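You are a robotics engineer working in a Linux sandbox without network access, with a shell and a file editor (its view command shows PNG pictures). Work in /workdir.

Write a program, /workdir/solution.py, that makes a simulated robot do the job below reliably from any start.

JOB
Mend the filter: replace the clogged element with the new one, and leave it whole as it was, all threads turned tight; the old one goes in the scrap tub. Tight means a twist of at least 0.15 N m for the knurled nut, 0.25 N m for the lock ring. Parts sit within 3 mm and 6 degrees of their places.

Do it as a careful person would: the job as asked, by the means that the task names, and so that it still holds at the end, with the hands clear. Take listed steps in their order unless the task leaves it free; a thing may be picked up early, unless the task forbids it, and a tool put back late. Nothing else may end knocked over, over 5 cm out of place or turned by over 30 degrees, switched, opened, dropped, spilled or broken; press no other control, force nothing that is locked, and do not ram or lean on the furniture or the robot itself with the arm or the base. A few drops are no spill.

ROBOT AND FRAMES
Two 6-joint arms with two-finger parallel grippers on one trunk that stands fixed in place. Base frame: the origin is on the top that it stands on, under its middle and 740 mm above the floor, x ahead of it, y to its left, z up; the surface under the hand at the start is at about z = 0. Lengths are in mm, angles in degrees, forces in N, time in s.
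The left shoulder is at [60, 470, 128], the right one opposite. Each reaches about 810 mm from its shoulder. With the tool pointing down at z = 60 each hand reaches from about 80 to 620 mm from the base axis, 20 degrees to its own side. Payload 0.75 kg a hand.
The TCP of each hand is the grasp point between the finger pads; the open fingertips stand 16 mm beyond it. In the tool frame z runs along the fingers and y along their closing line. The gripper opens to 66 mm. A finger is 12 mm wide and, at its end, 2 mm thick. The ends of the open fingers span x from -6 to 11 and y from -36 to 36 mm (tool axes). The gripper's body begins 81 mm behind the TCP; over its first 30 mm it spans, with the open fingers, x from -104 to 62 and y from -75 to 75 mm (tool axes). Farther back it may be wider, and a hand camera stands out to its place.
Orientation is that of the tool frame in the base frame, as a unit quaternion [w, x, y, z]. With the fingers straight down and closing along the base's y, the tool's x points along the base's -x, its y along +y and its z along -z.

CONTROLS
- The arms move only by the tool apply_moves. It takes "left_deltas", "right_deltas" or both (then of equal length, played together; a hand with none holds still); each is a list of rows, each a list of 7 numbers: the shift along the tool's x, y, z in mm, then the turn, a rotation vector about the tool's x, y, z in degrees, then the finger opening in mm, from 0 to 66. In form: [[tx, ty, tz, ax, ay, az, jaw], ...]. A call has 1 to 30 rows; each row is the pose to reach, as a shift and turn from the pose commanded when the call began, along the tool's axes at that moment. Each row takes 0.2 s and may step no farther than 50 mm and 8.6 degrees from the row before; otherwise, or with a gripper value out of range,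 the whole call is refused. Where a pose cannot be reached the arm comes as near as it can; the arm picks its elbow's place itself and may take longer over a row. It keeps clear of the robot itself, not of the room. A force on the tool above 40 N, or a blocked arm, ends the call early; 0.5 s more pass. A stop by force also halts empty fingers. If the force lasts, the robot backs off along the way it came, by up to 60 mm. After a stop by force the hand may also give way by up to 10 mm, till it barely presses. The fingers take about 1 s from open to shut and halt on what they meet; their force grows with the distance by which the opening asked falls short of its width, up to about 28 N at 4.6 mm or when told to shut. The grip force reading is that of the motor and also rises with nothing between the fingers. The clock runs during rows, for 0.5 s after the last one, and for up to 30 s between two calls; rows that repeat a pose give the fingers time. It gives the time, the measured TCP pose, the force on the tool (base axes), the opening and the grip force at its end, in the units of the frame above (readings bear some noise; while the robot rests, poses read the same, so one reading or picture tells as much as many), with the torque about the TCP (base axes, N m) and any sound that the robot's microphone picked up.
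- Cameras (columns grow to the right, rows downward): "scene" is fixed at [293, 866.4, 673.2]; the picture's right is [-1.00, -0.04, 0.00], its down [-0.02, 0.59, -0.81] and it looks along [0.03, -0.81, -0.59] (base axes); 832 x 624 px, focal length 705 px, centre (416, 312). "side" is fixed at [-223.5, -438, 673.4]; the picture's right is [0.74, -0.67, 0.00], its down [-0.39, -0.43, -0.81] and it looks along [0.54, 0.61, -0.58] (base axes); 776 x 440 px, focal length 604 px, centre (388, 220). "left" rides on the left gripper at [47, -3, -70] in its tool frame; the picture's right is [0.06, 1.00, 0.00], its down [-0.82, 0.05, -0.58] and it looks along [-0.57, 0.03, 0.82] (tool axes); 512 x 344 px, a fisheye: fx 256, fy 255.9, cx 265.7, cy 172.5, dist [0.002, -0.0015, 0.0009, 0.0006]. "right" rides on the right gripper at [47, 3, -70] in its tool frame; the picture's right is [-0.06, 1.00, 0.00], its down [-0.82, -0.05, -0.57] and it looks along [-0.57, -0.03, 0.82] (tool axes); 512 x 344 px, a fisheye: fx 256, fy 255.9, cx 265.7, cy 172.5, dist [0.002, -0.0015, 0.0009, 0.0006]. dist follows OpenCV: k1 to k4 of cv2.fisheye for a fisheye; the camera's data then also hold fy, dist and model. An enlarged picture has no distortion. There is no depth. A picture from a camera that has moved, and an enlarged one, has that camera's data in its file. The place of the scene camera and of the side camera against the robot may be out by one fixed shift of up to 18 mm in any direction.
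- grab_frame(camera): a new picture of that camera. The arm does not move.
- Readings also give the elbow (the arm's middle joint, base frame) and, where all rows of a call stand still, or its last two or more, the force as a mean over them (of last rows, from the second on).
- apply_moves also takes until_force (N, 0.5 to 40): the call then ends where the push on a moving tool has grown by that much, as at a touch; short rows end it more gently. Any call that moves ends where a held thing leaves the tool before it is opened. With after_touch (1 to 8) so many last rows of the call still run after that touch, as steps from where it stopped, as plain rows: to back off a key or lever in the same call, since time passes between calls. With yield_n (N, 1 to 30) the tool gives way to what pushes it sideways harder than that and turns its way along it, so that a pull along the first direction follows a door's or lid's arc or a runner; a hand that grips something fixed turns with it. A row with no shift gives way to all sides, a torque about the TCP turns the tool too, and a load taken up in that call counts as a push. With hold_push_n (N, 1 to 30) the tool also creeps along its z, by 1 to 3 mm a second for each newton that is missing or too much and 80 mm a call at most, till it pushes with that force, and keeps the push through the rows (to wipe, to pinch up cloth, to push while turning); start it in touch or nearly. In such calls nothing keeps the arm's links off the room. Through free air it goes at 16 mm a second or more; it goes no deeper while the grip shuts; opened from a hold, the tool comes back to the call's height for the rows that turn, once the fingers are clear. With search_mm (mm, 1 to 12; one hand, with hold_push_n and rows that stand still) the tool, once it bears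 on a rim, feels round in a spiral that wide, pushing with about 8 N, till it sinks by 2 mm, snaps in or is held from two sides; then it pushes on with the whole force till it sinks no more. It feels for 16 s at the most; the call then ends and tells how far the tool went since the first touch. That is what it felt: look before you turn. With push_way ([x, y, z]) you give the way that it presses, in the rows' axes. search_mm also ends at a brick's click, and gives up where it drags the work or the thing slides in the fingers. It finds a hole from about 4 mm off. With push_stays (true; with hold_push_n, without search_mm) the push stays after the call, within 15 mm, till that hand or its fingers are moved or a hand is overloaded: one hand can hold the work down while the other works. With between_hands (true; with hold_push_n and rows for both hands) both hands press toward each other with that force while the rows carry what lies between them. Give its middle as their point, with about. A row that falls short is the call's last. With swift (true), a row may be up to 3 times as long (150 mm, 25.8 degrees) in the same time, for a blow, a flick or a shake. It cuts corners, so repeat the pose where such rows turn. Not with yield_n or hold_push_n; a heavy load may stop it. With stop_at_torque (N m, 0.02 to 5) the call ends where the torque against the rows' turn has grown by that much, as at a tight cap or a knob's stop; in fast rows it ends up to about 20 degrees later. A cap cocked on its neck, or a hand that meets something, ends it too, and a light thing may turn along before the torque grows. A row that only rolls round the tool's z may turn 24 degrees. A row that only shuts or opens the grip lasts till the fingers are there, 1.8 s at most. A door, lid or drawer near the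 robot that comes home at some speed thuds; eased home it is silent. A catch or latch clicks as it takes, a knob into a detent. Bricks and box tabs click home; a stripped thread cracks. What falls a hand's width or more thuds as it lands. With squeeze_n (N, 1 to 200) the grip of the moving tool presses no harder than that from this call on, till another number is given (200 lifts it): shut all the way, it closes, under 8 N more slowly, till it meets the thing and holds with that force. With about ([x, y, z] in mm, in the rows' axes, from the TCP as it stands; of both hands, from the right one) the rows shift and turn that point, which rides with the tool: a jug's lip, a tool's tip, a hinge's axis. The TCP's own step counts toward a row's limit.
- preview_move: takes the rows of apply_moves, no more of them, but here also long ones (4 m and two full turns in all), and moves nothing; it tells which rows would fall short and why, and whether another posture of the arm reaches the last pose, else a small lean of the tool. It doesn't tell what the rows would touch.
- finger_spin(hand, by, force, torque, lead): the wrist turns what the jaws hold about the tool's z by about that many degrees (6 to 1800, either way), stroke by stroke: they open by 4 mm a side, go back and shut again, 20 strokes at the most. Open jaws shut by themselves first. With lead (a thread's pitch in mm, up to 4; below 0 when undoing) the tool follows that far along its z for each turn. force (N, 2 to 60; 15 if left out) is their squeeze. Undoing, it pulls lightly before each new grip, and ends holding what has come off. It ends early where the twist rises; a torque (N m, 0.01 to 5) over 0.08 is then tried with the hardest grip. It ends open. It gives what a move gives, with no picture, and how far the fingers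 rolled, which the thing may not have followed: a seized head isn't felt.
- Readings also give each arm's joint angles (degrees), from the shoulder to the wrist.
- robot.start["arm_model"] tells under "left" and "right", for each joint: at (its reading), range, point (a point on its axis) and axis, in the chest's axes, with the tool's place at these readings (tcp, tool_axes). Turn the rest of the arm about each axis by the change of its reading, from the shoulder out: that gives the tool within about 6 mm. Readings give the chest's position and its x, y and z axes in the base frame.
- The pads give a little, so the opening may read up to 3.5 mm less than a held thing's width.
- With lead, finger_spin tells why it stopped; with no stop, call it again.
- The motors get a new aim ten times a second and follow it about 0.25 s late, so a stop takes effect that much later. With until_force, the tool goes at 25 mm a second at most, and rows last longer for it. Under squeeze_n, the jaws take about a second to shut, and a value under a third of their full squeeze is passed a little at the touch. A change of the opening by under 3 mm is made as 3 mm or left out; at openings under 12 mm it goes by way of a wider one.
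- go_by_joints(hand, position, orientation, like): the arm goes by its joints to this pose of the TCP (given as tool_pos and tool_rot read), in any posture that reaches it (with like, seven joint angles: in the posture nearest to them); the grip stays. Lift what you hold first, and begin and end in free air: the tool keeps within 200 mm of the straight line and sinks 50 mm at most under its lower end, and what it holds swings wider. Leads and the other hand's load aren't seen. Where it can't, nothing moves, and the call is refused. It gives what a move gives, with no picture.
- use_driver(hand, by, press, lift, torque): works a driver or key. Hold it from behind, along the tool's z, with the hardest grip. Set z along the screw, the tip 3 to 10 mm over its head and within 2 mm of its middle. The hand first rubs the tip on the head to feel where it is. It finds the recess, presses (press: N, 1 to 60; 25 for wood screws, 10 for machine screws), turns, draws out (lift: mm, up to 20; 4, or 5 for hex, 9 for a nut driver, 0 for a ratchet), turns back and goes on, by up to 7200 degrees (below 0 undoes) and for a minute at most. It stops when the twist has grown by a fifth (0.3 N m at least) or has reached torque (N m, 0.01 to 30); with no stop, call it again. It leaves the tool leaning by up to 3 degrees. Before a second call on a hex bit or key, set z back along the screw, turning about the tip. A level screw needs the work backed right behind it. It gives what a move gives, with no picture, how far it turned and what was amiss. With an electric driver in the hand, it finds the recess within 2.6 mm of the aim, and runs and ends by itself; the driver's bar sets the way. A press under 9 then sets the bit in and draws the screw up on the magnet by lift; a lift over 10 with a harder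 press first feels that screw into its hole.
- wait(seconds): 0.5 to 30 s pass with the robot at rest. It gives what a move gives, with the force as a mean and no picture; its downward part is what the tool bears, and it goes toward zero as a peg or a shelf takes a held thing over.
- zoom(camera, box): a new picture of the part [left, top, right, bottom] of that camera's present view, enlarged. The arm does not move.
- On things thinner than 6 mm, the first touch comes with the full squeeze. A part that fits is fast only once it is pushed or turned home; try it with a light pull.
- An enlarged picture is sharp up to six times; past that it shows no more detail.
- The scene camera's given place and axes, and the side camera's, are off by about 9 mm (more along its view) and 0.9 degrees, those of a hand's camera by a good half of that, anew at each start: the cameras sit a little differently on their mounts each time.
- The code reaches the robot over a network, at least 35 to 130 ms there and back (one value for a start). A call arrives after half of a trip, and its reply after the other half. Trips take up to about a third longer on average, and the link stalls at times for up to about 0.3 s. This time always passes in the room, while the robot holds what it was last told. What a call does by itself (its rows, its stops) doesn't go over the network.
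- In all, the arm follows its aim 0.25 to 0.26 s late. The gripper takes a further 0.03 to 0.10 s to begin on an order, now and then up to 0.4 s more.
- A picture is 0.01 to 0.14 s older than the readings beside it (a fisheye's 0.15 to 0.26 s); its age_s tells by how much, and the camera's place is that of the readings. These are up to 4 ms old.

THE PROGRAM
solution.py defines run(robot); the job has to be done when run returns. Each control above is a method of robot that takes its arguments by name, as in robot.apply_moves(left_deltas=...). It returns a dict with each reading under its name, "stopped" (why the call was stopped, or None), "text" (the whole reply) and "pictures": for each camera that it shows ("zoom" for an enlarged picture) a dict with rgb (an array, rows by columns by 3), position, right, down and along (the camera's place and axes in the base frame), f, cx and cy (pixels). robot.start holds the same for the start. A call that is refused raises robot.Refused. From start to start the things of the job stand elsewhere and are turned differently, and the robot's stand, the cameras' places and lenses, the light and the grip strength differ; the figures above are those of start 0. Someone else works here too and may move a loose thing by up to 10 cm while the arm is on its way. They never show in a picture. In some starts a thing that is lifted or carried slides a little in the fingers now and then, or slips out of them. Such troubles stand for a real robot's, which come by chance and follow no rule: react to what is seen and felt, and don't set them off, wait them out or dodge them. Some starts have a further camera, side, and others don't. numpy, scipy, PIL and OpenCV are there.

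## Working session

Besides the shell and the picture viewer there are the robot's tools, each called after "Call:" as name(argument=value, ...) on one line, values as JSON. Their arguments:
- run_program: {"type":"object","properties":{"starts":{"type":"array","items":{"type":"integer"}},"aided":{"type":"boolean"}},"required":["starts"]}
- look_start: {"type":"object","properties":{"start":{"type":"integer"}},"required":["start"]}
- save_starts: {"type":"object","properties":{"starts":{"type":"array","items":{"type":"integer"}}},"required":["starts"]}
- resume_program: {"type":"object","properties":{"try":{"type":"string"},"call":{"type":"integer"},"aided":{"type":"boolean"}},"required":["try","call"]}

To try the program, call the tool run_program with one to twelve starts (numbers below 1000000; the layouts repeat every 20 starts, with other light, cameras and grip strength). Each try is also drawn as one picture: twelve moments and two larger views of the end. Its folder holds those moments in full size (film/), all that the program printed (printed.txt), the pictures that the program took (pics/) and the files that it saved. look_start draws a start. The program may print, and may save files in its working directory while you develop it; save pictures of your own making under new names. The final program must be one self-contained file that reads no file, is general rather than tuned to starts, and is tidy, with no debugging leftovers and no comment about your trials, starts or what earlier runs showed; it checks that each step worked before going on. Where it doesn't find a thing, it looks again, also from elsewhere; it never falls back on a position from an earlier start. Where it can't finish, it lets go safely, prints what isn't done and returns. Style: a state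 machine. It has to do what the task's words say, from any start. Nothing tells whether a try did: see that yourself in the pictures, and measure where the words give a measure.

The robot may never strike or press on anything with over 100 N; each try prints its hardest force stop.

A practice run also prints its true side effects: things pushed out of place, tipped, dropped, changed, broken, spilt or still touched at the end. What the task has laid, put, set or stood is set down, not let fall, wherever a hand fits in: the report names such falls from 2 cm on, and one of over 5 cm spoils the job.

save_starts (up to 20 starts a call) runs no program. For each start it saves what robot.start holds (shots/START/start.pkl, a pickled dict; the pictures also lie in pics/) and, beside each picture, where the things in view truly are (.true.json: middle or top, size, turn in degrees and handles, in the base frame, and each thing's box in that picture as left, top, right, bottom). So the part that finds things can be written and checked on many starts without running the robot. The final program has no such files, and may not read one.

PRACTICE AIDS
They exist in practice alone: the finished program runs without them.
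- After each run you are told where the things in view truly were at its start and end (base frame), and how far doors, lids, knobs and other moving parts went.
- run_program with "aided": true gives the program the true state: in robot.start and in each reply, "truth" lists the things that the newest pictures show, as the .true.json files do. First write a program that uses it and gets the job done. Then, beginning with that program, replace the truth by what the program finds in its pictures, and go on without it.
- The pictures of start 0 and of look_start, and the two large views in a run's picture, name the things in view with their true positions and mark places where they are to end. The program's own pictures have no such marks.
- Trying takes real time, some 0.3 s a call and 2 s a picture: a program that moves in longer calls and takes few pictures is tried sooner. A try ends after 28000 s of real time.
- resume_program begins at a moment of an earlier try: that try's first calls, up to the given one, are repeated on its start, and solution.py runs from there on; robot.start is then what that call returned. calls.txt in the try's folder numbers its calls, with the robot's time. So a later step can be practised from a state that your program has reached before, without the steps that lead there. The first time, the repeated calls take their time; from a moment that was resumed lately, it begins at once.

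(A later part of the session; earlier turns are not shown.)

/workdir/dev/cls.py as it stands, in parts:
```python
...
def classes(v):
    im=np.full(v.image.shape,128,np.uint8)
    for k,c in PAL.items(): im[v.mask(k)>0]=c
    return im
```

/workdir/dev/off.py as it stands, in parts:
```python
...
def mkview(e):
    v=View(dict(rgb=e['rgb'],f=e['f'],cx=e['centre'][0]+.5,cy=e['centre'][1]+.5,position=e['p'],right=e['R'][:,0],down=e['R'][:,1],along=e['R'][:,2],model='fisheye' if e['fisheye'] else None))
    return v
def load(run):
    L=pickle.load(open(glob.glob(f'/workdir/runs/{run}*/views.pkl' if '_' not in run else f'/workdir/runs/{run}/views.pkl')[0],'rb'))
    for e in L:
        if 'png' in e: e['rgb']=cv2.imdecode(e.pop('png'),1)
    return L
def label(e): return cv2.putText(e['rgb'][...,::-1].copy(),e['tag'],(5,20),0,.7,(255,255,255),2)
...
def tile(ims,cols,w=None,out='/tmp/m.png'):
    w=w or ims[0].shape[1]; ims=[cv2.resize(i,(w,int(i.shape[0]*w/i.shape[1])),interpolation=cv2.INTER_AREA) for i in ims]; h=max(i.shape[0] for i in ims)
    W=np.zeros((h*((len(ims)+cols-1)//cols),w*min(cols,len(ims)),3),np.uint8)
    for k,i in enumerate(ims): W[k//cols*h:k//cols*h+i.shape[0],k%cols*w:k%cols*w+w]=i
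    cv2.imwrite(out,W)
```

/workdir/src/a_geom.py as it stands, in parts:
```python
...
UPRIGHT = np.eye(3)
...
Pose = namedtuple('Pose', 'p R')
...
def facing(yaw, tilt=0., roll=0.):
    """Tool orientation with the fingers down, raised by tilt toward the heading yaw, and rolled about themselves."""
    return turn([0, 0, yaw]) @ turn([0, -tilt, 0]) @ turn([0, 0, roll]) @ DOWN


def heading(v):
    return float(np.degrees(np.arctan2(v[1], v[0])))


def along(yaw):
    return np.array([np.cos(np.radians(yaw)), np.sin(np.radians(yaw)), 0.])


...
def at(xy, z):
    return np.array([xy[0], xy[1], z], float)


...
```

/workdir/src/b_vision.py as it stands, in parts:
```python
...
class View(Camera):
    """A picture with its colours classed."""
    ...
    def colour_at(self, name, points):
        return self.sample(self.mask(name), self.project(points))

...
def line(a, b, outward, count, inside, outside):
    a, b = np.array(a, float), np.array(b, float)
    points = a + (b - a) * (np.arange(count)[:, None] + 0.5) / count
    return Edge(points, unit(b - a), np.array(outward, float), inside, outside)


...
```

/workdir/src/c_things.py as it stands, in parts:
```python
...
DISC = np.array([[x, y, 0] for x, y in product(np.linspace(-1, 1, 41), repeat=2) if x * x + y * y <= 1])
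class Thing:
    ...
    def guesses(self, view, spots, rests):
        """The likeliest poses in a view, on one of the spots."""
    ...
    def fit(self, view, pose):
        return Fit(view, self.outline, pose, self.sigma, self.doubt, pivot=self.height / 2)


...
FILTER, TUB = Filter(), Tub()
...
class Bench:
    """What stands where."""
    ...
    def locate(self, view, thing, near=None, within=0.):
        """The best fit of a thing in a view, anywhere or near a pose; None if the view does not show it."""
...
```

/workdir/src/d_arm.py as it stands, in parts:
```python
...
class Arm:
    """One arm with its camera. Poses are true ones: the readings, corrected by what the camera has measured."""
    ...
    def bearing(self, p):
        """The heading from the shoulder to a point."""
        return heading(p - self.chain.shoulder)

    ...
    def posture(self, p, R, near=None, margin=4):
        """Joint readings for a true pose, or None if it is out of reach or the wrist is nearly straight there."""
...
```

```bash
cd /workdir; cat runs/020_start0/log.txt | cut -c1-200 | head -20; cat runs/020_start8/log.txt | cut -c1-200 | head; cat runs/020_start0/calls.txt | cut -c1-160; cat dev/px.py
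```

```text
   12   note left v1 p=[327.11 134.98   4.7 ] n=174 share=0.99 miss=0.15 x=[ 0.19  0.12 -0.1  -0.04 -0.05 -0.01]
   21   note left v3 p=[320.3  157.71  -1.48] n=171 share=0.99 miss=0.15 x=[-0.08  0.09 -0.21 -0.12  0.11  0.26]
   35   note left v5 p=[311.6  146.84   0.02] n=178 share=0.96 miss=0.19 x=[ 0.21  0.05  0.52 -0.   -0.11  0.14]
   81   note left v12 p=[282.71 284.6  281.6 ] n=67 share=0.84 miss=0.43 x=[-0.41  0.26  1.37  0.23 -0.44 -0.31]
   81   errors [ 0.58 -0.22  0.33  0.18  0.9   1.56  6.97 -1.14  1.31 -0.31  0.48 -0.12 -1.89  5.44  1.23]
   84   note left v13 p=[313.54 147.09  -0.45] n=146 share=0.83 miss=0.32 x=[ 1.45 -0.51 -0.45  0.08 -0.18  0.16]
   84 Traceback (most recent call last):
  File "solution.py", line 1310, in run
    job.survey()
    ~~~~~~~~~~^^
  File "solution.py", line 1196, in survey
    left.move(*pose(calibration.filter_pose().p))
    ~~~~~~~~~^^^^^^^^^^^^^^^^^^^^^^^^^^^^^^^^^^^^
  File "solution.py", line 760, in move
    self.follow(None if end is None else self.line(self.aim, end, step), **options)
    ~~~~~~~~~~~^^^^^^^^^^^^^^^^^^^^^^^^^^^^^^^^^^^^^^^^^^^^^^^^^^^^^^^^^^^^^^^^^^^^
  File "solution.py", line 749, in follow
    raise Setback(f'the {self.side} arm finds no way')
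<run_path>.Setback: the left arm finds no way

   30   note left v3 p=[332.72  30.01   2.82] n=143 share=0.73 miss=0.42 x=[ 0.44  0.24  1.95 -0.22  0.02  0.14]
   30 Traceback (most recent call last):
  File "solution.py", line 1310, in run
    job.survey()
    ~~~~~~~~~~^^
  File "solution.py", line 1193, in survey
    views = {left: self.calibrate(left, calibration, [above(40, 280, 8), above(0, 245, 4, 110), above(0, 245, 4, -110)], self.STATIONS[1::-1])}
                   ~~~~~~~~~~~~~~^^^^^^^^^^^^^^^^^^^^^^^^^^^^^^^^^^^^^^^^^^^^^^^^^^^^^^^^^^^^^^^^^^^^^^^^^^^^^^^^^^^^^^^^^^^^^^^^^^^^^^^^^^^^^
  File "solution.py", line 1170, in calibrate
    raise Setback(f'the {arm.side} camera does not show the filter')
1 0.8 s go_by_joints
2 1.6 s go_by_joints
3 5.7 s apply_moves
4 9.8 s apply_moves
5 10.9 s wait
6 11.1 s grab_frame
7 12.3 s wait
8 12.4 s zoom
9 18.3 s apply_moves
10 19.4 s wait
11 19.5 s grab_frame
12 20.6 s wait
13 20.8 s zoom
14 27.5 s apply_moves
15 32.1 s apply_moves
16 33.2 s wait
17 33.4 s grab_frame
18 34.6 s wait
19 34.7 s zoom
20 39.4 s apply_moves
21 40.5 s wait
22 40.6 s grab_frame
23 46.5 s apply_moves
24 47.6 s wait
25 47.7 s grab_frame
26 53.5 s apply_moves
27 54.6 s wait
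28 54.8 s grab_frame
29 58.4 s apply_moves
30 59.5 s wait
31 59.6 s grab_frame
32 65.5 s apply_moves
33 66.5 s wait
34 66.7 s grab_frame
35 72.5 s apply_moves
36 73.6 s wait
37 73.7 s grab_frame
38 79.6 s apply_moves
39 80.7 s wait
40 80.8 s zoom
41 83.2 s apply_moves
42 84.3 s wait
43 84.4 s zoom

# ---- dev helpers
import pickle, time, sys
np.set_printoptions(precision=2, suppress=True, linewidth=200)
LOG = []; T0 = time.time()
FILE = open('log.txt', 'w')
def say(*a):
    print(f'{time.time() - T0:4.0f}', *a, file=FILE, flush=True)
def truth(r, name):
    for t in r.get('truth') or []:
        if t['name'] == name and 'centre' in t: return t
def tshow(robot, *names, cam='scene'):
    r = robot.grab_frame(camera=cam)
    for n in names:
        t = truth(r, n); say('    truth', n, t and (t['centre'], 'yaw', t['yaw'], 'tilt', t['tilt'], t['foot_top_z']))
    return r
def show(a, tag=''):
    r = a.reply; p, R = a.goal
    extra = {k: v for k, v in r.items() if k in ('sound', 'fingers rolled', 'strokes') }
    say(f"{tag:14s} t={r['time']:.0f} p={a.p} dp={a.p-p} dR={turn_of(a.R@R.T)} q6={a.q[5]:.1f} F={np.array(r[a.side+'_ft_force'])} M={a.moment} gap={a.gap} gf={r[a.side+'_finger_force']} {r['stopped'] or ''} {extra or ''}")
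def keep(tag, view, arm):
    LOG.append(dict(tag=tag, rgb=view.image.astype(np.uint8), f=view.f, centre=view.centre, p=view.p, R=view.R, fisheye=view.fisheye, tp=arm.p, tR=arm.R, gap=arm.gap, filter=arm.filter_pose() if arm.landmark is not None else None))
    cv2.imwrite(f'v{len(LOG):03d}_{tag.replace(" ","_")}.png', view.image[..., ::-1].astype(np.uint8))
    return view
def save(): pickle.dump(LOG, open('views.pkl', 'wb'))
def box_points(p, R, half, z0, z1):
    return p + np.array([[x * half[0], y * half[1], z] for x in (1, -1) for y in (1, -1) for z in (z0, z1)]) @ R.T
def sight(L, tag, outline=None, wide=False):
    p, R = L.filter_pose()
    pts = np.vstack([box_points(p, R, (55, 60), 0, 0), box_points(p, R, (11, 83), 0, 0), box_points(p, R, (22, 22), 170, 170)])
    v = keep(tag, L.look(pts, 40 if wide else 15), L)
    f = Fit(v, outline or filter_outline, p, R, [20, 20, 20, 4, 4, 4] if wide else [3, 3, 3, .6, .6, .6], (60, 60, 40, 25, 12, 6, 4) if wide else (20, 10, 6, 4), pivot=150)
    say('sight', tag, f.count, round(f.share, 2), np.median(f.misses).round(2), f.x)
    if f.count > 40: L.note(f)
    return f
def fingers(L):
    v = keep('fingers', L.look(L.p + np.array([[14, 42, 0], [14, -42, 0], [8, 0, 25], [-8, 40, -8], [-8, -40, -8]]) @ L.R.T), L)
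    f = Fit(v, lambda eye: finger_outline(L.gap), L.p, L.R, [4, 4, 7, .3, .3, .3], (50, 25, 12, 6, 4))
    say('fingers', f.count, round(f.share, 2), np.median(f.misses).round(2), L.R.T @ f.x[:3], f.x[3:])
    L.note(f, True)
def calibrate(robot):
    L, Rt = Arm(robot, 'left'), Arm(robot, 'right')
    L.resync(); Rt.resync()
    F = np.array(truth(robot.start, 'lock ring')['centre']); L.landmark = np.array([F[0], F[1], 0])
    Rt.move(np.array([250, -400, 330.]), facing(0))
    yaw0 = heading(F - L.chain.shoulder)
    L.move(at(F, 250), facing(yaw0, 8)); sight(L, 'first', wide=True)
    L.move(at(F, 240), facing(yaw0, 4, 100)); sight(L, 'second', wide=True)
    L.move(at(F, 240), facing(yaw0, 4, -100)); sight(L, 'third', wide=True)
    L.move(np.array([260, 330, 240.]), facing(-35)); fingers(L)
    L.move(at(F - 110 * along(yaw0), 230), facing(yaw0)); sight(L, 'oblique', wide=False)
    L.move(at(F - 75 * along(yaw0), 100), facing(yaw0, 45)); sight(L, 'tilted', plate_outline)
    L.move(at(F - 110 * along(yaw0), 230), facing(yaw0))
    L.move(at(F, 230), facing(yaw0)); sight(L, 'work')
    say('errors', L.errors)
    return L, Rt, L.filter_pose()[0], yaw0

_settle = Arm.settle
def settle(self, *a, **k):
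    t = self.reply['time']; e0 = self.p - self.goal[0]; ok = _settle(self, *a, **k)
    say('   settle', ok, f"{self.reply['time'] - t:.0f}s", e0, self.p - self.goal[0], 'bias', self.bias); return ok
Arm.settle = settle
def guard_off(robot, L, F, yaw):
    R = facing(yaw, 12); X = -R @ [3, 0, 6]
    L.move(at(F, 200) + X, R); L.move(at(F, 152) + X, R, step=6); L.settle(1, 2)
    L.set_jaw(0, squeeze_n=25); show(L, 'grip')
    L.move(at(F, 262) + X, R, step=8); show(L, 'lifted')
    P = np.array([330, 400, 0.]); R = facing(-15, 12); X = -R @ [3, 0, 6]
    L.move(at(P, 262) + X, R); L.move(at(P, 85) + X); L.move(at(P, 75) + X, step=2); show(L, 'down')
    L.set_jaw(66); L.move(at(P, 230))
def ring_pose(F, yaw, z=65.5, back=0):
    R = facing(yaw, 45)
    return at(F - back * along(yaw), z) - R @ [3, 0, 7], R
def arc(L, F, a, b, z0=65.5, z1=65.5, back=0, step=6, **kw):
    n = int(abs(b - a) / step) + 1
    return L.follow([ring_pose(F, a + (b - a) * k / n, z0 + (z1 - z0) * k / n, back) for k in range(1, n + 1)], **kw)

_take = Arm.take
def take(self, reply):
    odd = [l for l in reply['text'].split('\n') if not l.startswith(('left_', 'right_', 'time', 'chest', 'left joints allow', 'right joints allow'))]
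    if odd and reply.get('time'): say('   NOTE', ' | '.join(odd)[:500])
    return _take(self, reply)
Arm.take = take
_play = Arm.play
def play(self, *a, **k):
    ok = _play(self, *a, **k)
    if not ok:
        show(self, 'PLAY FAILED')
        if STRICT[0]: save(); raise SystemExit
    return ok
Arm.play = play
STRICT = [True]

class Proxy:
    def __init__(s, robot, start=None, n=0):
        s._r, s.start, s.n, s.Refused = robot, start or robot.start, n, robot.Refused
    def __getattr__(s, name):
        def f(*a, **k):
            s.n += 1
            return getattr(s._r, name)(*a, **k)
        return f
STATE = ('offset', 'bias', 'mount', 'jaw', 'sightings', 'errors', 'landmark', 'aim', 'asked', 'exact', 'q', 'gap', 'moment', 'reply')
def checkpoint(robot, name, L, Rt, **extra):
    L.take(robot.wait(seconds=0.5))
    pickle.dump(dict(start=robot.start, n=robot.n, arms=[{k: getattr(a, k) for k in STATE} for a in (L, Rt)], extra=extra), open(f'{name}.pkl', 'wb'))
    say('CHECKPOINT', name, 'call', robot.n); save()
def restore(robot, path):
    d = pickle.load(open(path, 'rb')); now = robot.start; robot = Proxy(robot, d['start'], d['n'])
    arms = Arm(robot, 'left'), Arm(robot, 'right')
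    for a, s in zip(arms, d['arms']): a.__dict__.update(s)
    for a in arms:
        q = a.q; a.take(now); say('restore', a.side, a.q - q)
        if np.abs(a.q - q).max() > 0.5: a.accept(); a.resync()
    L = arms[0]; F = L.filter_pose()[0]
    return robot, *arms, F, heading(F - L.chain.shoulder), d['extra']
def ring_off(robot, L, F, yaw):
    a, b = yaw + 20, yaw + 115
    L.move(at(F - 110 * along(a), 220), facing(a, 10))
    L.move(*ring_pose(F, a, 100, 70)); L.move(*ring_pose(F, a, back=25))
    z = 65.5
    for k in range(16):
        L.move(*ring_pose(F, a, z), step=8); L.settle(1.5, 1.5)
        L.set_jaw(0, squeeze_n=25)
        arc(L, F, a, b, z, z + 0.5, step=8); z += 0.53
        say('stroke', k, L.reply['time'])
        if k >= 10:
            z0 = L.p[2]; L.move(*ring_pose(F, b, z + 8), step=4); rise = L.p[2] - z0; say('rise', k, rise); tshow(robot, 'lock ring', cam='left')
            L.move(*ring_pose(F, b, z), step=4)
            if rise > 3: break
        L.set_jaw(66)
        L.move(*ring_pose(F, b, z, 25), step=12)
        arc(L, F, b, a, z, z, 25, step=8)
    L.set_jaw(66); L.move(*ring_pose(F, b, z, 25), step=12); arc(L, F, b, a, z, z, 25, step=8); L.move(*ring_pose(F, a, 100, 70)); L.move(at(F - 100 * along(a), 220), facing(a, 10))
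def fmove(L, P, z, R, off=(3, 0, 0), **kw):
    return L.move(at(P, z) - R @ np.array(off, float), R, **kw)

def pfind(L, part, guess, yaw):
    R = facing(yaw, part.tilt); O = (3, 0, 6) if part.tilt else (3, 0, 0)
    fmove(L, guess, max(part.hold + 50, part.height + 45), R, O)
    v = keep(part.name + ' find', L.look(part.corners(at(guess, 0), np.eye(3), 12)), L)
    f = Fit(v, part.outline, at(guess, 0), np.eye(3), [10, 10, .01, .01, .01, .01], (50, 25, 10, 4))
    say('find', part.name, f.count, round(f.share, 2), np.median(f.misses).round(2), f.p)
    assert f.share > 0.4
    return f.p
def ppick(L, part, P, yaw, x=3):
    R = facing(yaw, part.tilt); O = (x, 0, 6) if part.tilt else (x, 0, 0)
    L.set_jaw(min(66, 2 * part.radius + 18))
    fmove(L, P, P[2] + part.hold + 8, R, O, step=6); fmove(L, P, P[2] + part.hold, R, O, step=3); L.settle(0.8, 0.7)
    L.set_jaw(0, squeeze_n=part.squeeze); show(L, 'grip')
    L.load = L.R.T @ (P - L.p), L.R.T
    assert abs(L.gap - 2 * part.radius) < 4
def inhand(L, part):
    p, R = L.p + L.R @ L.load[0], L.R @ L.load[1]
    v = keep(part.name + ' held', L.look(part.corners(p, R, 8)), L)
    p, R = L.p + L.R @ L.load[0], L.R @ L.load[1]
    f = Fit(v, part.outline, p, R, [5, .5, 5, .5, 1 if part.height < 20 else 5, .01], (40, 20, 10, 4), frame=L.R, pivot=min(part.hold, part.height))
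    say('inhand', part.name, f.count, round(f.share, 2), np.median(f.misses).round(2), f.x)
    assert f.share > 0.4
    L.load = L.R.T @ (f.p - L.p), L.R.T @ f.R
def carry(L, P, z, R=None, **kw):
    R = L.goal[1] if R is None else R
    return L.move(at(P, z) - R @ L.load[0], R, **kw)
def foot(L): return L.p + L.R @ L.load[0]
```

```bash
cd /workdir; cat > /tmp/t.py <<'E'
exec(open('dev/off.py').read())
L=load('020_start8'); tile([label(e) for e in L],3,500,'/tmp/m.png')
L=load('020_start0'); tile([label(e) for e in L],4,400,'/tmp/m2.png')
E
python3 /tmp/t.py; cat dev/e9.py dev/e10.py dev/e11.py
```

```text
def run(robot):
    robot = Proxy(robot)
    L, Rt, F, yaw = calibrate(robot)
    guard_off(robot, L, F, yaw)
    ring_off(robot, L, F, yaw)
    checkpoint(robot, 'ringfree', L, Rt)
    R = facing(yaw, 12); O = (3, 0, 6)
    fmove(L, F, 220, R, O); fmove(L, F, 195, R, O); fmove(L, F, 146, R, O, step=6); L.settle(1, 2)
    L.set_jaw(0, squeeze_n=15); show(L, 'grip bowl')
    for z in (150, 156, 165, 200, 258):
        fmove(L, F, z, R, O, step=5); show(L, f'z{z}'); tshow(robot, 'clear filter bowl', 'lock ring')
    keep('bowl held', L.look(), L)
    P = np.array([200, 370, 0.]); R = facing(-35, 12)
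    fmove(L, P, 258, R, O); fmove(L, P, 110, R, O); keep('bowl low', L.look(), L)
    keep('bowl zoom', L.look(box_points(at(P, 0), np.eye(3), (30, 30), 10, 145)), L)
    for z in (95, 88, 84, 82, 80, 78):
        fmove(L, P, z, R, O, step=3); show(L, f'z{z}'); tshow(robot, 'clear filter bowl', 'lock ring', cam='left')
    L.set_jaw(66); fmove(L, P, 170, R, O); keep('bowl parked', L.look(box_points(at(P, 0), np.eye(3), (30, 30), 0, 115)), L); tshow(robot, 'clear filter bowl', 'lock ring', cam='left')
    fmove(L, P, 220, R, O)
    R = facing(yaw); fmove(L, F, 220, R); fmove(L, F, 195, R)
    keep('stack', L.look(box_points(F, np.eye(3), (30, 30), 50, 152)), L)
    checkpoint(robot, 'bowloff', L, Rt)
    O = (1, 0, 0)
    fmove(L, F, 158, R, O, step=6); L.settle(); L.set_jaw(40); L.settle()
    keep('nut', L.look(box_points(F, np.eye(3), (25, 25), 120, 152)), L)
    for k in range(4):
        r = L.take(robot.finger_spin(hand='left', by=-360, force=15, lead=-1.0)); show(L, 'spin'); tshow(robot, 'knurled nut', 'baffle disc', cam='left')
        if r['stopped']: break
    keep('nut2', L.look(), L)
    save()
def run(robot):
    robot, L, Rt, F, yaw, _ = restore(robot, '/workdir/runs/016_start4/bowloff.pkl')
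    O = (0, 0, 0); z = 157.5
    R = facing(yaw, 0, -150)
    fmove(L, F, 190, R, O); L.set_jaw(36); fmove(L, F, z, R, O, step=6); L.settle()
    keep('nut', L.look(box_points(F, np.eye(3), (25, 25), 120, 152)), L)
    for k in range(14):
        L.set_jaw(0, squeeze_n=20); show(L, 'grip')
        if k == 0:
            for j in range(10): L.roll(1); show(L, f'  {j}')
            tshow(robot, 'knurled nut', cam='left')
            L.roll(290)
        else: L.roll(150); L.roll(150)
        show(L, f'stroke {k}'); t = truth(tshow(robot, 'knurled nut', cam='left'), 'knurled nut')
        z = t['centre'][2] + 12
        z0 = L.p[2]; R1 = L.goal[1]; fmove(L, F, z + 7, R1, O, step=4); rise = L.p[2] - z0; say('rise', rise)
        if rise > 3: break
        fmove(L, F, z, R1, O, step=4)
        L.set_jaw(36); L.roll(-150); L.roll(-150); show(L, 'back'); L.settle(1, 1)
    fmove(L, F, 190, R1, O, step=6); tshow(robot, 'knurled nut', cam='left')
    R = facing(yaw); fmove(L, F, 190, R, O)
    keep('nut held', L.look(box_points(F, np.eye(3), (25, 25), 120, 190)), L)
    spots = dict(nut=[300, 250], baffle=[240, 240], seal=[180, 230], old=[200, 150])
    def park(name, zt, O):
        P = np.array([*spots[name], 0.]); R = facing(heading(P - L.chain.shoulder))
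        fmove(L, P, 190, R, O); fmove(L, P, zt + 12, R, O); keep(name + ' low', L.look(box_points(P, np.eye(3), (25, 25), 0, zt + 12)), L)
        fmove(L, P, zt - 2, R, O, step=2); show(L, 'down'); L.set_jaw(45); fmove(L, P, 80, R, O)
        keep(name + ' parked', L.look(box_points(P, np.eye(3), (25, 25), 0, 30)), L); tshow(robot, 'knurled nut', 'baffle disc', 'end seal', 'clogged element', cam='left')
        fmove(L, P, 190, R, O)
    park('nut', 18.5, O)
    O = (3, 0, 0)
    for name, zt, foot, tn in (('baffle', 144.5, 127, 'baffle disc'), ('seal', 136, 118, 'end seal'), ('old', 112, 82, 'clogged element')):
        R = facing(yaw); fmove(L, F, 190, R, O); L.set_jaw(50)
        keep(name + ' stack', L.look(box_points(F, np.eye(3), (25, 25), 80, 152)), L)
        fmove(L, F, zt, R, O, step=6); L.settle(); L.set_jaw(0, squeeze_n=12); show(L, 'grip ' + name)
        fmove(L, F, zt + 10, R, O, step=3); show(L, 'up'); tshow(robot, tn, cam='left')
        fmove(L, F, zt + 160 - foot, R, O, step=6); show(L, 'up'); tshow(robot, tn, cam='left')
        keep(name + ' held', L.look(box_points(F, np.eye(3), (25, 25), 120, 200)), L)
        park(name, zt - foot, O)
    fmove(L, F, 190, facing(yaw), O); keep('bare', L.look(box_points(F, np.eye(3), (25, 25), 60, 152)), L)
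    L.move(at(F - 110 * along(yaw), 190), facing(yaw)); L.move(at(F - 55 * along(yaw), 130), facing(yaw, 30)); keep('bare side', L.look(box_points(F, np.eye(3), (30, 30), 50, 155)), L)
    L.move(at(F - 110 * along(yaw), 200), facing(yaw))
    checkpoint(robot, 'apart', L, Rt)
def run(robot):
    try: run2(robot)
    finally: save()
def run2(robot):
    robot, L, Rt, F, yaw, _ = restore(robot, '/workdir/runs/017_start4/apart.pkl')
    for part, guess in ((OLD, None), (SEAL, (180, 230)), (BAFFLE, (240, 240)), (NUT, (301, 248))):
        if guess is None:
            fmove(L, F, 190, facing(yaw)); ppick(L, part, at(F, 82), yaw)
            for z in (90, 100, 120, 140, 165): carry(L, F, z, step=5); show(L, f'z{z}'); say('      foot', foot(L))
            inhand(L, part)
        else:
            y = heading(np.array([*guess, 0]) - L.chain.shoulder)
            fmove(L, guess, 190, facing(y))
            P = pfind(L, part, guess, y); ppick(L, part, P, y, 0 if part is NUT else 3)
            carry(L, P, 30, step=10); inhand(L, part); carry(L, P, 165)
        R = facing(yaw, 0, 150 if part is NUT else 0)
        carry(L, F, 165, R); inhand(L, part)
        carry(L, F, 156, step=3); L.settle(0.5, 1.5, L.load[0]); tshow(robot, part.name, cam='left')
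        for z in (152, 149, 146, 143, 140):
            carry(L, F, z, step=2); show(L, f'z{z}'); say('      foot', foot(L))
        tshow(robot, part.name, cam='left')
        if part is NUT: break
        assert foot(L)[2] < 144
        carry(L, F, part.seat + 5, step=4); show(L, 'near'); carry(L, F, part.seat - 3, step=2); show(L, 'down'); say('      foot', foot(L))
        L.set_jaw(2 * part.radius + 14); fmove(L, F, 190, R, step=10); tshow(robot, part.name, cam='left')
        v = keep(part.name + ' on', L.look(part.corners(at(F, part.seat), np.eye(3), 12)), L)
    checkpoint(robot, 'nutready', L, Rt, load=L.load)
    for k in range(6):
        L.roll(-50); show(L, f'roll {k}'); tshow(robot, NUT.name, cam='left')
    z = L.goal[0][2]; z0 = L.p[2]
    L.move(L.goal[0] + [0, 0, 12], step=3); say('rise', L.p[2] - z0); tshow(robot, NUT.name, cam='left')
```

View /tmp/m.png

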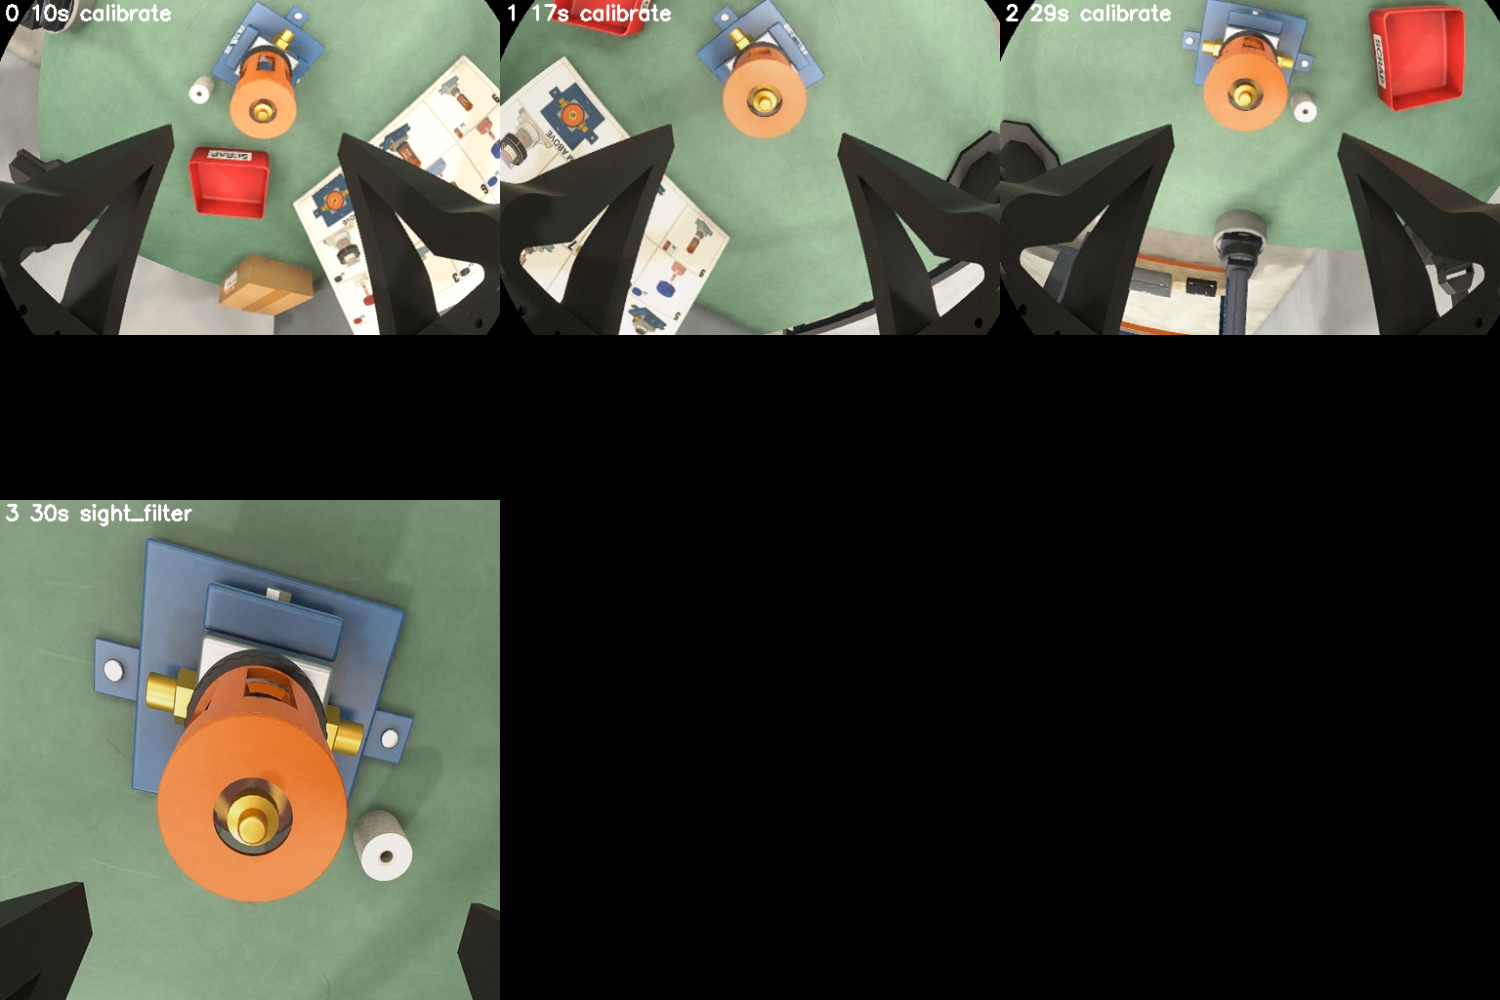

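View /tmp/m2.png

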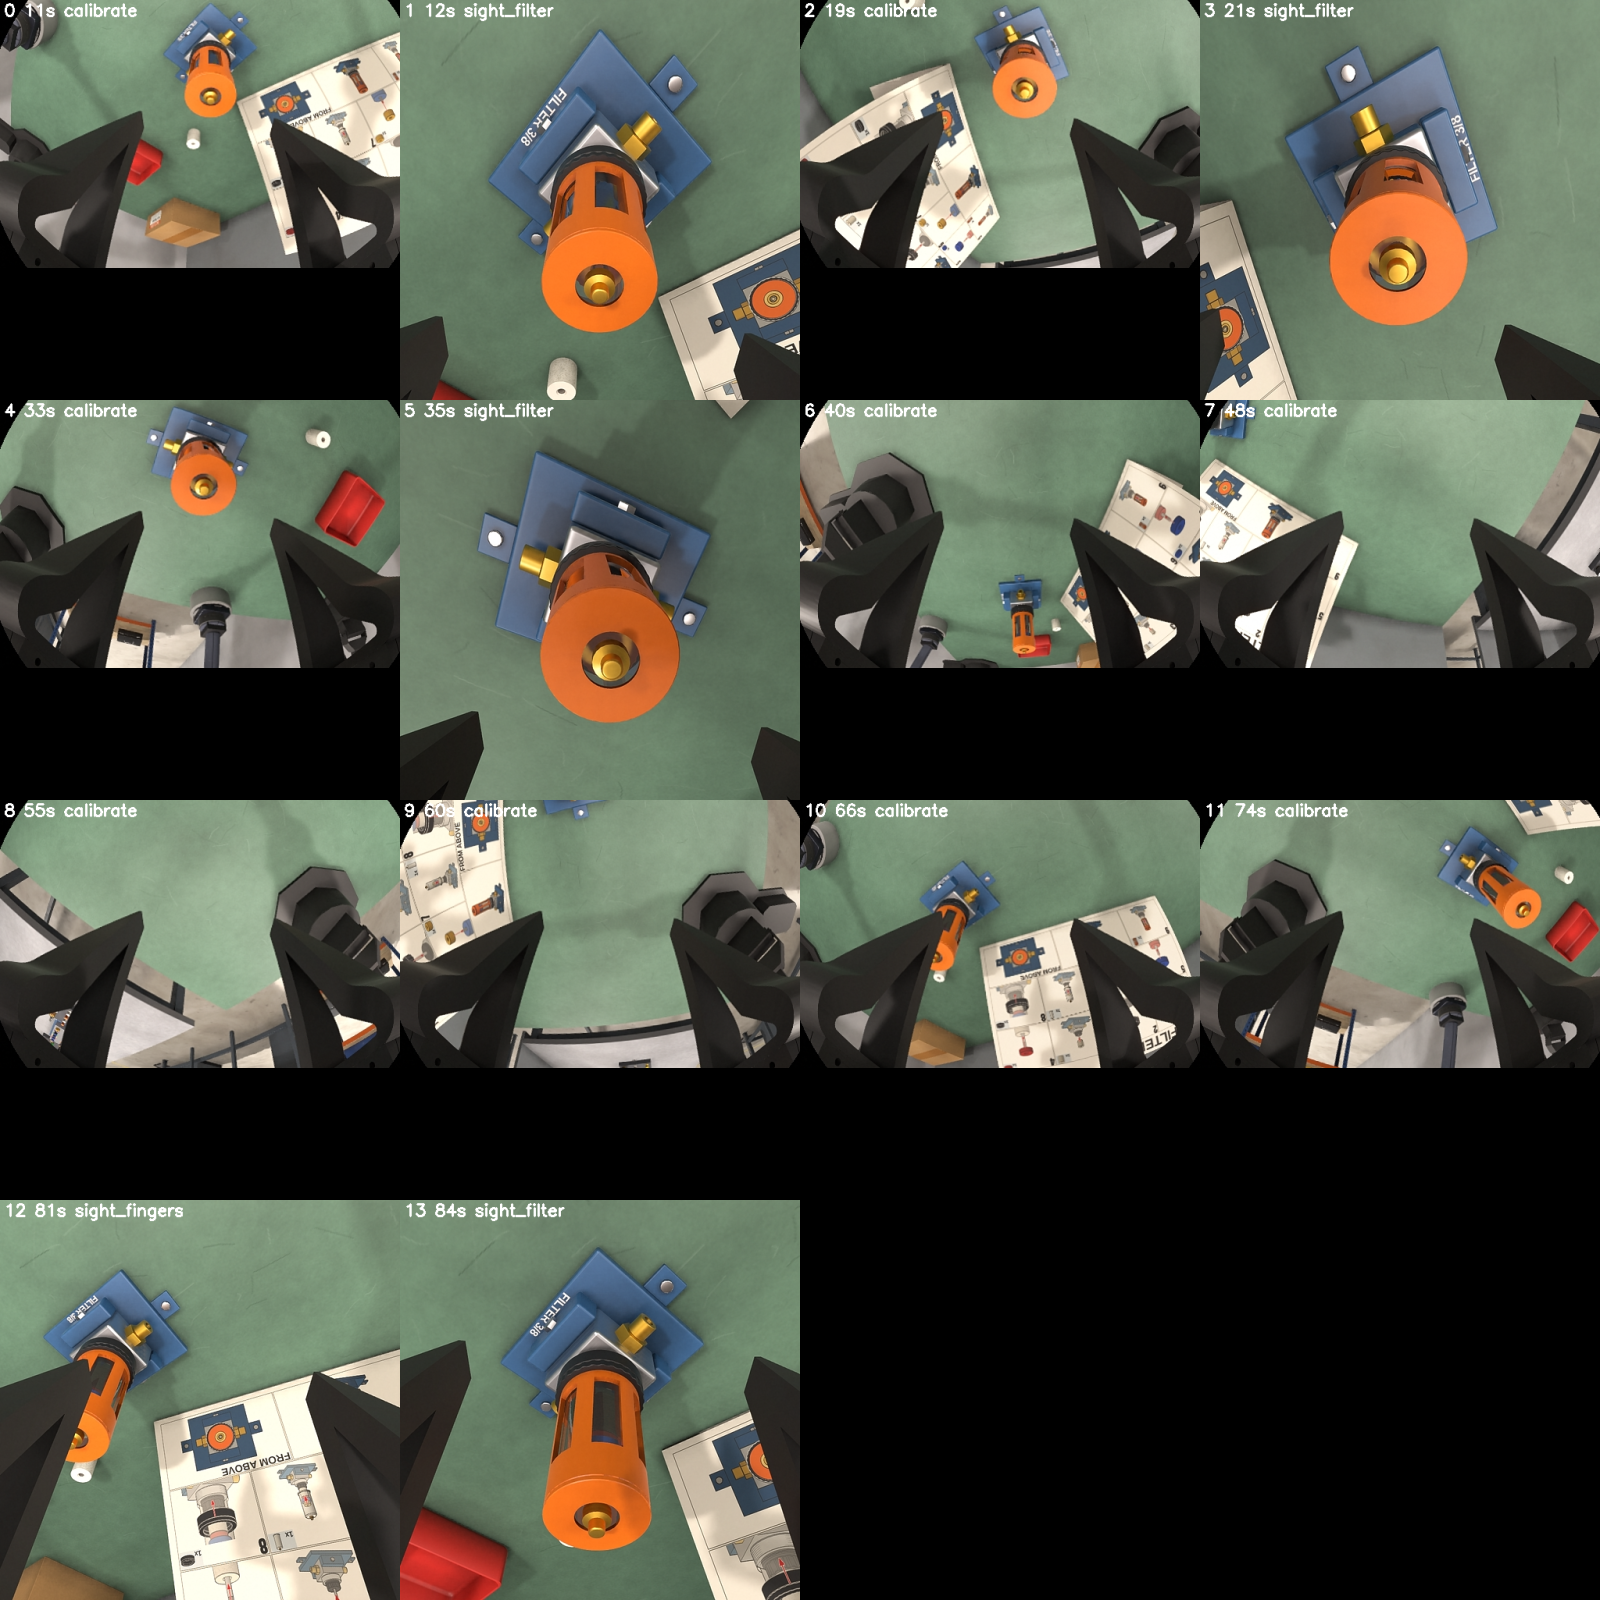

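```bash
cd /workdir; cat > /tmp/t.py <<'E'
exec(open('dev/off.py').read())
L=load('020_start8'); b=Bench()
for e in L[:3]:
    v=mkview(e)
    g=FILTER.guesses(v, np.array([320,50,0])+90*DISC, [Pose(np.zeros(3),UPRIGHT)])
    print([x.p for x in g])
    for x in g:
        f=FILTER.fit(v,x); print(f.p,f.count,f.share,f.x)
    f=b.locate(v,FILTER); print('any', f and (f.p,f.count,f.share))
st=pickle.load(open('shots/8/start.pkl','rb'))
for k,pic in st['pictures'].items():
    f=b.locate(View(pic),FILTER); print(k,f and (f.p,f.count,f.share,heading(f.R[:,0])))
class Rb: start=st
a=Arm(Rb,'left',b)
for F in ([320,150,0],[270,150,0],[270,100,0],[320,50,0]):
    F=np.array(F,float); y=a.bearing(F)
    for sw in (0,20,40,112):
      for back,z in ((75,100),(70,100),(25,65),(0,65)):
        p,R=at(F-back*along(y+sw),z),facing(y+sw,45)
        print(F,sw,back,z,a.posture(p,R), a.posture(p,R,margin=-5))
E
python3 /tmp/t.py
```

```text
[]
any None
[]
any None
[array([329.,  32.,   0.])]
[332.33  30.31   0.86] 116 0.6444444444444445 [-2.54  0.56  0.63 -1.53 -3.8   1.72]
any (array([332.29,  30.31,   0.82]), 116, 0.6444444444444445)
scene (array([324.02,  30.41, -43.37]), 135, 0.7803468208092486, -0.06638896724296824)
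right None
left None
side (array([316.75,  34.85,  -2.88]), 121, 0.7806451612903226, -0.1780279536849938)
[320. 150.   0.] 0 75 100 None [ 50.9  -17.97 147.4   -0.04   5.62   0.  ]
[320. 150.   0.] 0 70 100 None [ 50.9  -16.93 146.51  -0.04   5.47   0.  ]
[320. 150.   0.] 0 25 65 None [ 50.9   -2.5  140.84   0.06  -3.29  -0.1 ]
[320. 150.   0.] 0 0 65 None [ 50.9    1.44 135.78   0.08  -2.17  -0.12]
[320. 150.   0.] 20 75 100 [ 70.38 -12.82 142.76 -66.79  29.26  94.04] [ 70.38 -12.82 142.76 -66.79  29.26  94.04]
[320. 150.   0.] 20 70 100 [ 69.58 -12.08 142.04 -66.91  28.69  93.57] [ 69.58 -12.08 142.04 -66.91  28.69  93.57]
[320. 150.   0.] 20 25 65 [ 63.41   0.08 137.58 -84.54  22.43 108.34] [ 63.41   0.08 137.58 -84.54  22.43 108.34]
[320. 150.   0.] 20 0 65 [ 60.7    3.38 133.17 -83.25  20.71 104.82] [ 60.7    3.38 133.17 -83.25  20.71 104.82]
[320. 150.   0.] 40 75 100 [ 80.31  -1.9  130.86 -59.21  50.35 108.97] [ 80.31  -1.9  130.86 -59.21  50.35 108.97]
[320. 150.   0.] 40 70 100 [ 79.37  -1.6  130.5  -59.45  49.75 108.41] [ 79.37  -1.6  130.5  -59.45  49.75 108.41]
[320. 150.   0.] 40 25 65 [ 71.46   6.47 128.82 -67.8   41.65 112.75] [ 71.46   6.47 128.82 -67.8   41.65 112.75]
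[320. 150.   0.] 40 0 65 [ 67.52   8.4  126.   -68.4   39.39 109.88] [ 67.52   8.4  126.   -68.4   39.39 109.88]
[320. 150.   0.] 112 75 100 [ 73.02  40.94  63.43 -32.13 107.51 133.14] [ 73.02  40.94  63.43 -32.13 107.51 133.14]
[320. 150.   0.] 112 70 100 [ 72.64  40.16  64.87 -32.22 106.76 133.17] [ 72.64  40.16  64.87 -32.22 106.76 133.17]
[320. 150.   0.] 112 25 65 [ 68.9   36.65  78.39 -33.    96.43 135.66] [ 68.9   36.65  78.39 -33.    96.43 135.66]
[320. 150.   0.] 112 0 65 [ 66.63  33.84  83.52 -34.04  93.37 135.23] [ 66.63  33.84  83.52 -34.04  93.37 135.23]
[270. 150.   0.] 0 75 100 None [ 56.72 -24.52 152.47  -0.04   7.11   0.  ]
[270. 150.   0.] 0 70 100 None [ 56.72 -23.36 151.63  -0.04   6.77   0.  ]
[270. 150.   0.] 0 25 65 None [ 56.72  -7.46 146.63   0.04  -4.12  -0.08]
[270. 150.   0.] 0 0 65 None [ 56.72  -3.25 141.75   0.05  -3.45  -0.09]
[270. 150.   0.] 20 75 100 [ 79.12 -18.37 147.74 -65.61  31.54  94.81] [ 79.12 -18.37 147.74 -65.61  31.54  94.81]
[270. 150.   0.] 20 70 100 [ 78.14 -17.59 147.08 -65.9   30.8   94.43] [ 78.14 -17.59 147.08 -65.9   30.8   94.43]
[270. 150.   0.] 20 25 65 [ 70.81  -4.56 143.32 -86.19  23.38 111.4 ] [ 70.81  -4.56 143.32 -86.19  23.38 111.4 ]
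[270. 150.   0.] 20 0 65 [ 67.65  -1.13 139.13 -86.36  21.34 109.03] [ 67.65  -1.13 139.13 -86.36  21.34 109.03]
[270. 150.   0.] 40 75 100 [ 89.37  -6.24 135.92 -58.69  52.12 111.41] [ 89.37  -6.24 135.92 -58.69  52.12 111.41]
[270. 150.   0.] 40 70 100 [ 88.31  -5.97 135.61 -59.01  51.44 110.84] [ 88.31  -5.97 135.61 -59.01  51.44 110.84]
[270. 150.   0.] 40 25 65 [ 79.43   2.33 134.6  -68.56  42.42 115.85] [ 79.43   2.33 134.6  -68.56  42.42 115.85]
[270. 150.   0.] 40 0 65 [ 75.02   4.2  132.04 -69.78  39.84 113.23] [ 75.02   4.2  132.04 -69.78  39.84 113.23]
[270. 150.   0.] 112 75 100 [ 80.11  35.14  73.92 -30.78 104.15 136.75] [ 80.11  35.14  73.92 -30.78 104.15 136.75]
[270. 150.   0.] 112 70 100 [ 79.71  34.43  75.16 -30.92 103.49 136.71] [ 79.71  34.43  75.16 -30.92 103.49 136.71]
[270. 150.   0.] 112 25 65 [ 75.83  31.72  87.34 -32.23  93.58 138.67] [ 75.83  31.72  87.34 -32.23  93.58 138.67]
[270. 150.   0.] 112 0 65 [ 73.46  29.07  92.07 -33.44  90.72 138.07] [ 73.46  29.07  92.07 -33.44  90.72 138.07]
[270. 100.   0.] 0 75 100 None [ 60.42 -15.29 145.06  -0.04   5.28   0.  ]
[270. 100.   0.] 0 70 100 None [ 60.42 -14.3  144.15  -0.04   5.2    0.  ]
[270. 100.   0.] 0 25 65 None [ 60.42  -0.41 138.21   0.07  -2.74  -0.11]
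[270. 100.   0.] 0 0 65 None [ 60.42   3.45 133.07   0.09  -1.47  -0.13]
[270. 100.   0.] 20 75 100 [ 78.83 -10.48 140.44 -66.94  28.5   93.41] [ 78.83 -10.48 140.44 -66.94  28.5   93.41]
[270. 100.   0.] 20 70 100 [ 78.08  -9.76 139.7  -66.97  27.98  92.9 ] [ 78.08  -9.76 139.7  -66.97  27.98  92.9 ]
[270. 100.   0.] 20 25 65 [ 72.34   2.07 134.95 -83.33  22.1  106.56] [ 72.34   2.07 134.95 -83.33  22.1  106.56]
[270. 100.   0.] 20 0 65 [ 69.79   5.33 130.45 -81.43  20.51 102.53] [ 69.79   5.33 130.45 -81.43  20.51 102.53]
[270. 100.   0.] 40 75 100 [ 88.58   0.01 128.51 -59.26  49.73 107.82] [ 88.58   0.01 128.51 -59.26  49.73 107.82]
[270. 100.   0.] 40 70 100 [ 87.68   0.32 128.11 -59.45  49.17 107.26] [ 87.68   0.32 128.11 -59.45  49.17 107.26]
[270. 100.   0.] 40 25 65 [ 80.15   8.3  126.16 -67.26  41.42 111.24] [ 80.15   8.3  126.16 -67.26  41.42 111.24]
[270. 100.   0.] 40 0 65 [ 76.39  10.25 123.23 -67.6   39.3  108.26] [ 76.39  10.25 123.23 -67.6   39.3  108.26]
[270. 100.   0.] 112 75 100 [ 82.03  43.87  58.04 -32.83 109.32 131.3 ] [ 82.03  43.87  58.04 -32.83 109.32 131.3 ]
[270. 100.   0.] 112 70 100 [ 81.64  43.01  59.62 -32.88 108.51 131.38] [ 81.64  43.01  59.62 -32.88 108.51 131.38]
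[270. 100.   0.] 112 25 65 [ 77.96  39.01  74.04 -33.37  97.87 134.21] [ 77.96  39.01  74.04 -33.37  97.87 134.21]
[270. 100.   0.] 112 0 65 [ 75.74  36.1   79.41 -34.32  94.7  133.89] [ 75.74  36.1   79.41 -34.32  94.7  133.89]
[320.  50.   0.] 0 75 100 None [ 58.24  -2.81 131.95  -0.02   5.91  -0.01]
[320.  50.   0.] 0 70 100 None [ 58.24  -1.97 130.94  -0.02   6.08  -0.01]
[320.  50.   0.] 0 25 65 None [ 58.24   9.93 123.72  -0.08   1.41   0.05]
[320.  50.   0.] 0 0 65 None [ 58.24  13.58 118.08  -0.04   3.39  -0.  ]
[320.  50.   0.] 20 75 100 [ 72.51   0.9  127.39 -64.04  26.27  87.21] [ 72.51   0.9  127.39 -64.04  26.27  87.21]
[320.  50.   0.] 20 70 100 [ 71.98   1.58 126.52 -63.64  25.98  86.4 ] [ 71.98   1.58 126.52 -63.64  25.98  86.4 ]
[320.  50.   0.] 20 25 65 [ 67.79  12.09 120.42 -73.03  21.37  93.68] [ 67.79  12.09 120.42 -73.03  21.37  93.68]
[320.  50.   0.] 20 0 65 [ 65.85  15.3  115.36 -68.53  20.61  87.48] [ 65.85  15.3  115.36 -68.53  20.61  87.48]
[320.  50.   0.] 40 75 100 [ 81.19   9.94 115.05 -57.85  48.01 100.94] [ 81.19   9.94 115.05 -57.85  48.01 100.94]
[320.  50.   0.] 40 70 100 [ 80.48  10.31 114.52 -57.85  47.6  100.34] [ 80.48  10.31 114.52 -57.85  47.6  100.34]
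[320.  50.   0.] 40 25 65 [ 74.49  17.86 111.22 -62.8   41.34 102.22] [ 74.49  17.86 111.22 -62.8   41.34 102.22]
[320.  50.   0.] 40 0 65 [ 71.48  20.   107.68 -61.95  39.9   98.63] [ 71.48  20.   107.68 -61.95  39.9   98.63]
[320.  50.   0.] 112 75 100 None None
[320.  50.   0.] 112 70 100 None None
[320.  50.   0.] 112 25 65 [ 73.73  55.14  43.39 -36.28 108.68 124.03] [ 73.73  55.14  43.39 -36.28 108.68 124.03]
[320.  50.   0.] 112 0 65 [ 71.71  50.55  52.27 -36.38 104.06 125.01] [ 71.71  50.55  52.27 -36.38 104.06 125.01]
```

```bash
cd /workdir; cat dev/cls.py; cat > /tmp/t.py <<'E'
exec(open('dev/off.py').read()); exec(open('dev/cls.py').read())
L=load('020_start8'); b=Bench(); ims=[]
for e in L[:3]:
    v=mkview(e)
    spots=np.array([320,50,0])+90*DISC
    sc=np.array([v.colour_at(c,spots[:,None]+p).mean(1) for p,c in FILTER.marks])
    k=sc.prod(0).argmax(); print(spots[k],sc[:,k])
    ims.append(classes(v))
    print(np.median(v.tones[30:60,250:300].reshape(-1,3),0))
tile(ims,3,512)
E
python3 /tmp/t.py
```

```text
PAL={'table':(60,110,60),'black':(0,0,0),'blue':(200,140,60),'deep blue':(255,0,0),'white':(255,255,255),'brown':(30,60,110),'brass':(0,220,220),'orange':(0,130,255),'red':(0,0,255)}
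def classes(v):
    im=np.full(v.image.shape,128,np.uint8)
    for k,c in PAL.items(): im[v.mask(k)>0]=c
    return im
[315.5  54.5   0. ] [0.57 0.26 0.42]
[ 0.19  0.16 -0.37]
[315.5  27.5   0. ] [0.17 0.25 0.33]
[ 0.18  0.17 -0.31]
[329.  32.   0.] [0.42 0.7  0.57]
[ 0.27  0.08 -0.41]
```

View /tmp/m.png

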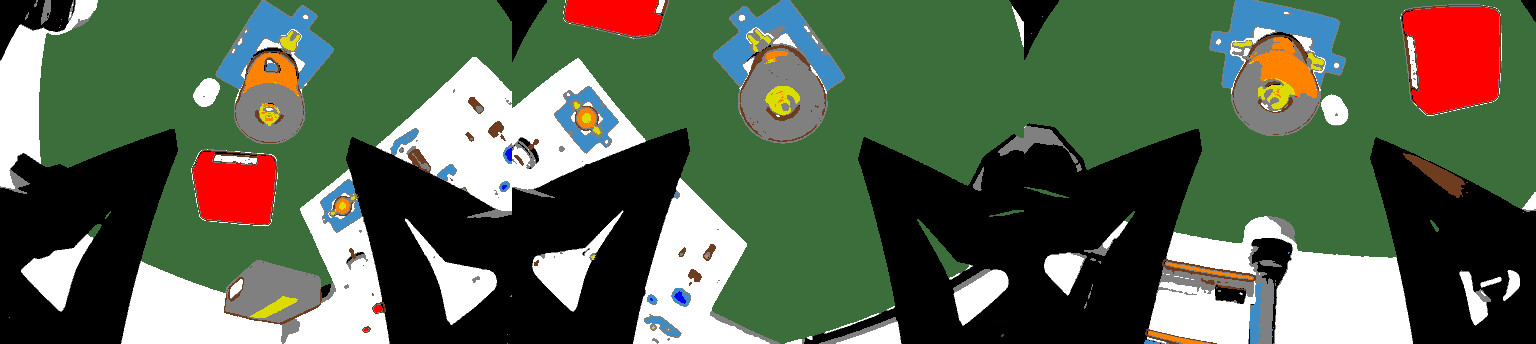

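```bash
cd /workdir; cat > /tmp/t.py <<'E'
exec(open('dev/off.py').read()); exec(open('dev/cls.py').read())
import matplotlib
E
python3 /tmp/t.py 2>&1 | tail -1; cat > /tmp/t.py <<'E'
exec(open('dev/off.py').read()); exec(open('dev/cls.py').read())
ims=[]
for s in (0,1,2,3,5,7,8,12,13,15):
    L=load(f'020_start{s}')
    e=L[2] if s==8 else L[4]
    v=mkview(e)
    u,w=v.tones[...,0],v.tones[...,1]
    keep=v.tones[...,2]>-0.75
    H=np.zeros((300,440,3),np.float32)
    for e in L:
        v=mkview(e); u,w=v.tones[...,0],v.tones[...,1]; keep=v.tones[...,2]>-1.3
        x=np.clip((u[keep]+0.4)*200,0,439).astype(int); y=np.clip((0.6-w[keep])*200,0,299).astype(int)
        C=np.zeros((300,440,3)); N=np.zeros((300,440))
        np.add.at(C,(y,x),v.image[keep]); np.add.at(N,(y,x),1)
        ok=N>3; H[ok]=C[ok]/N[ok][:,None]
    im=H[...,::-1].astype(np.uint8).copy()
    for uu in (0,.31,.62,.8): cv2.line(im,(int((uu+.4)*200),0),(int((uu+.4)*200),299),(255,255,255))
    for vv in (0,-.3): cv2.line(im,(0,int((0.6-vv)*200)),(439,int((0.6-vv)*200)),(255,255,255))
    cv2.putText(im,str(s),(380,30),0,1,(255,255,255))
    ims.append(im)
tile(ims,4,440)
E
python3 /tmp/t.py
```

```text
ModuleNotFoundError: No module named 'matplotlib'
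```

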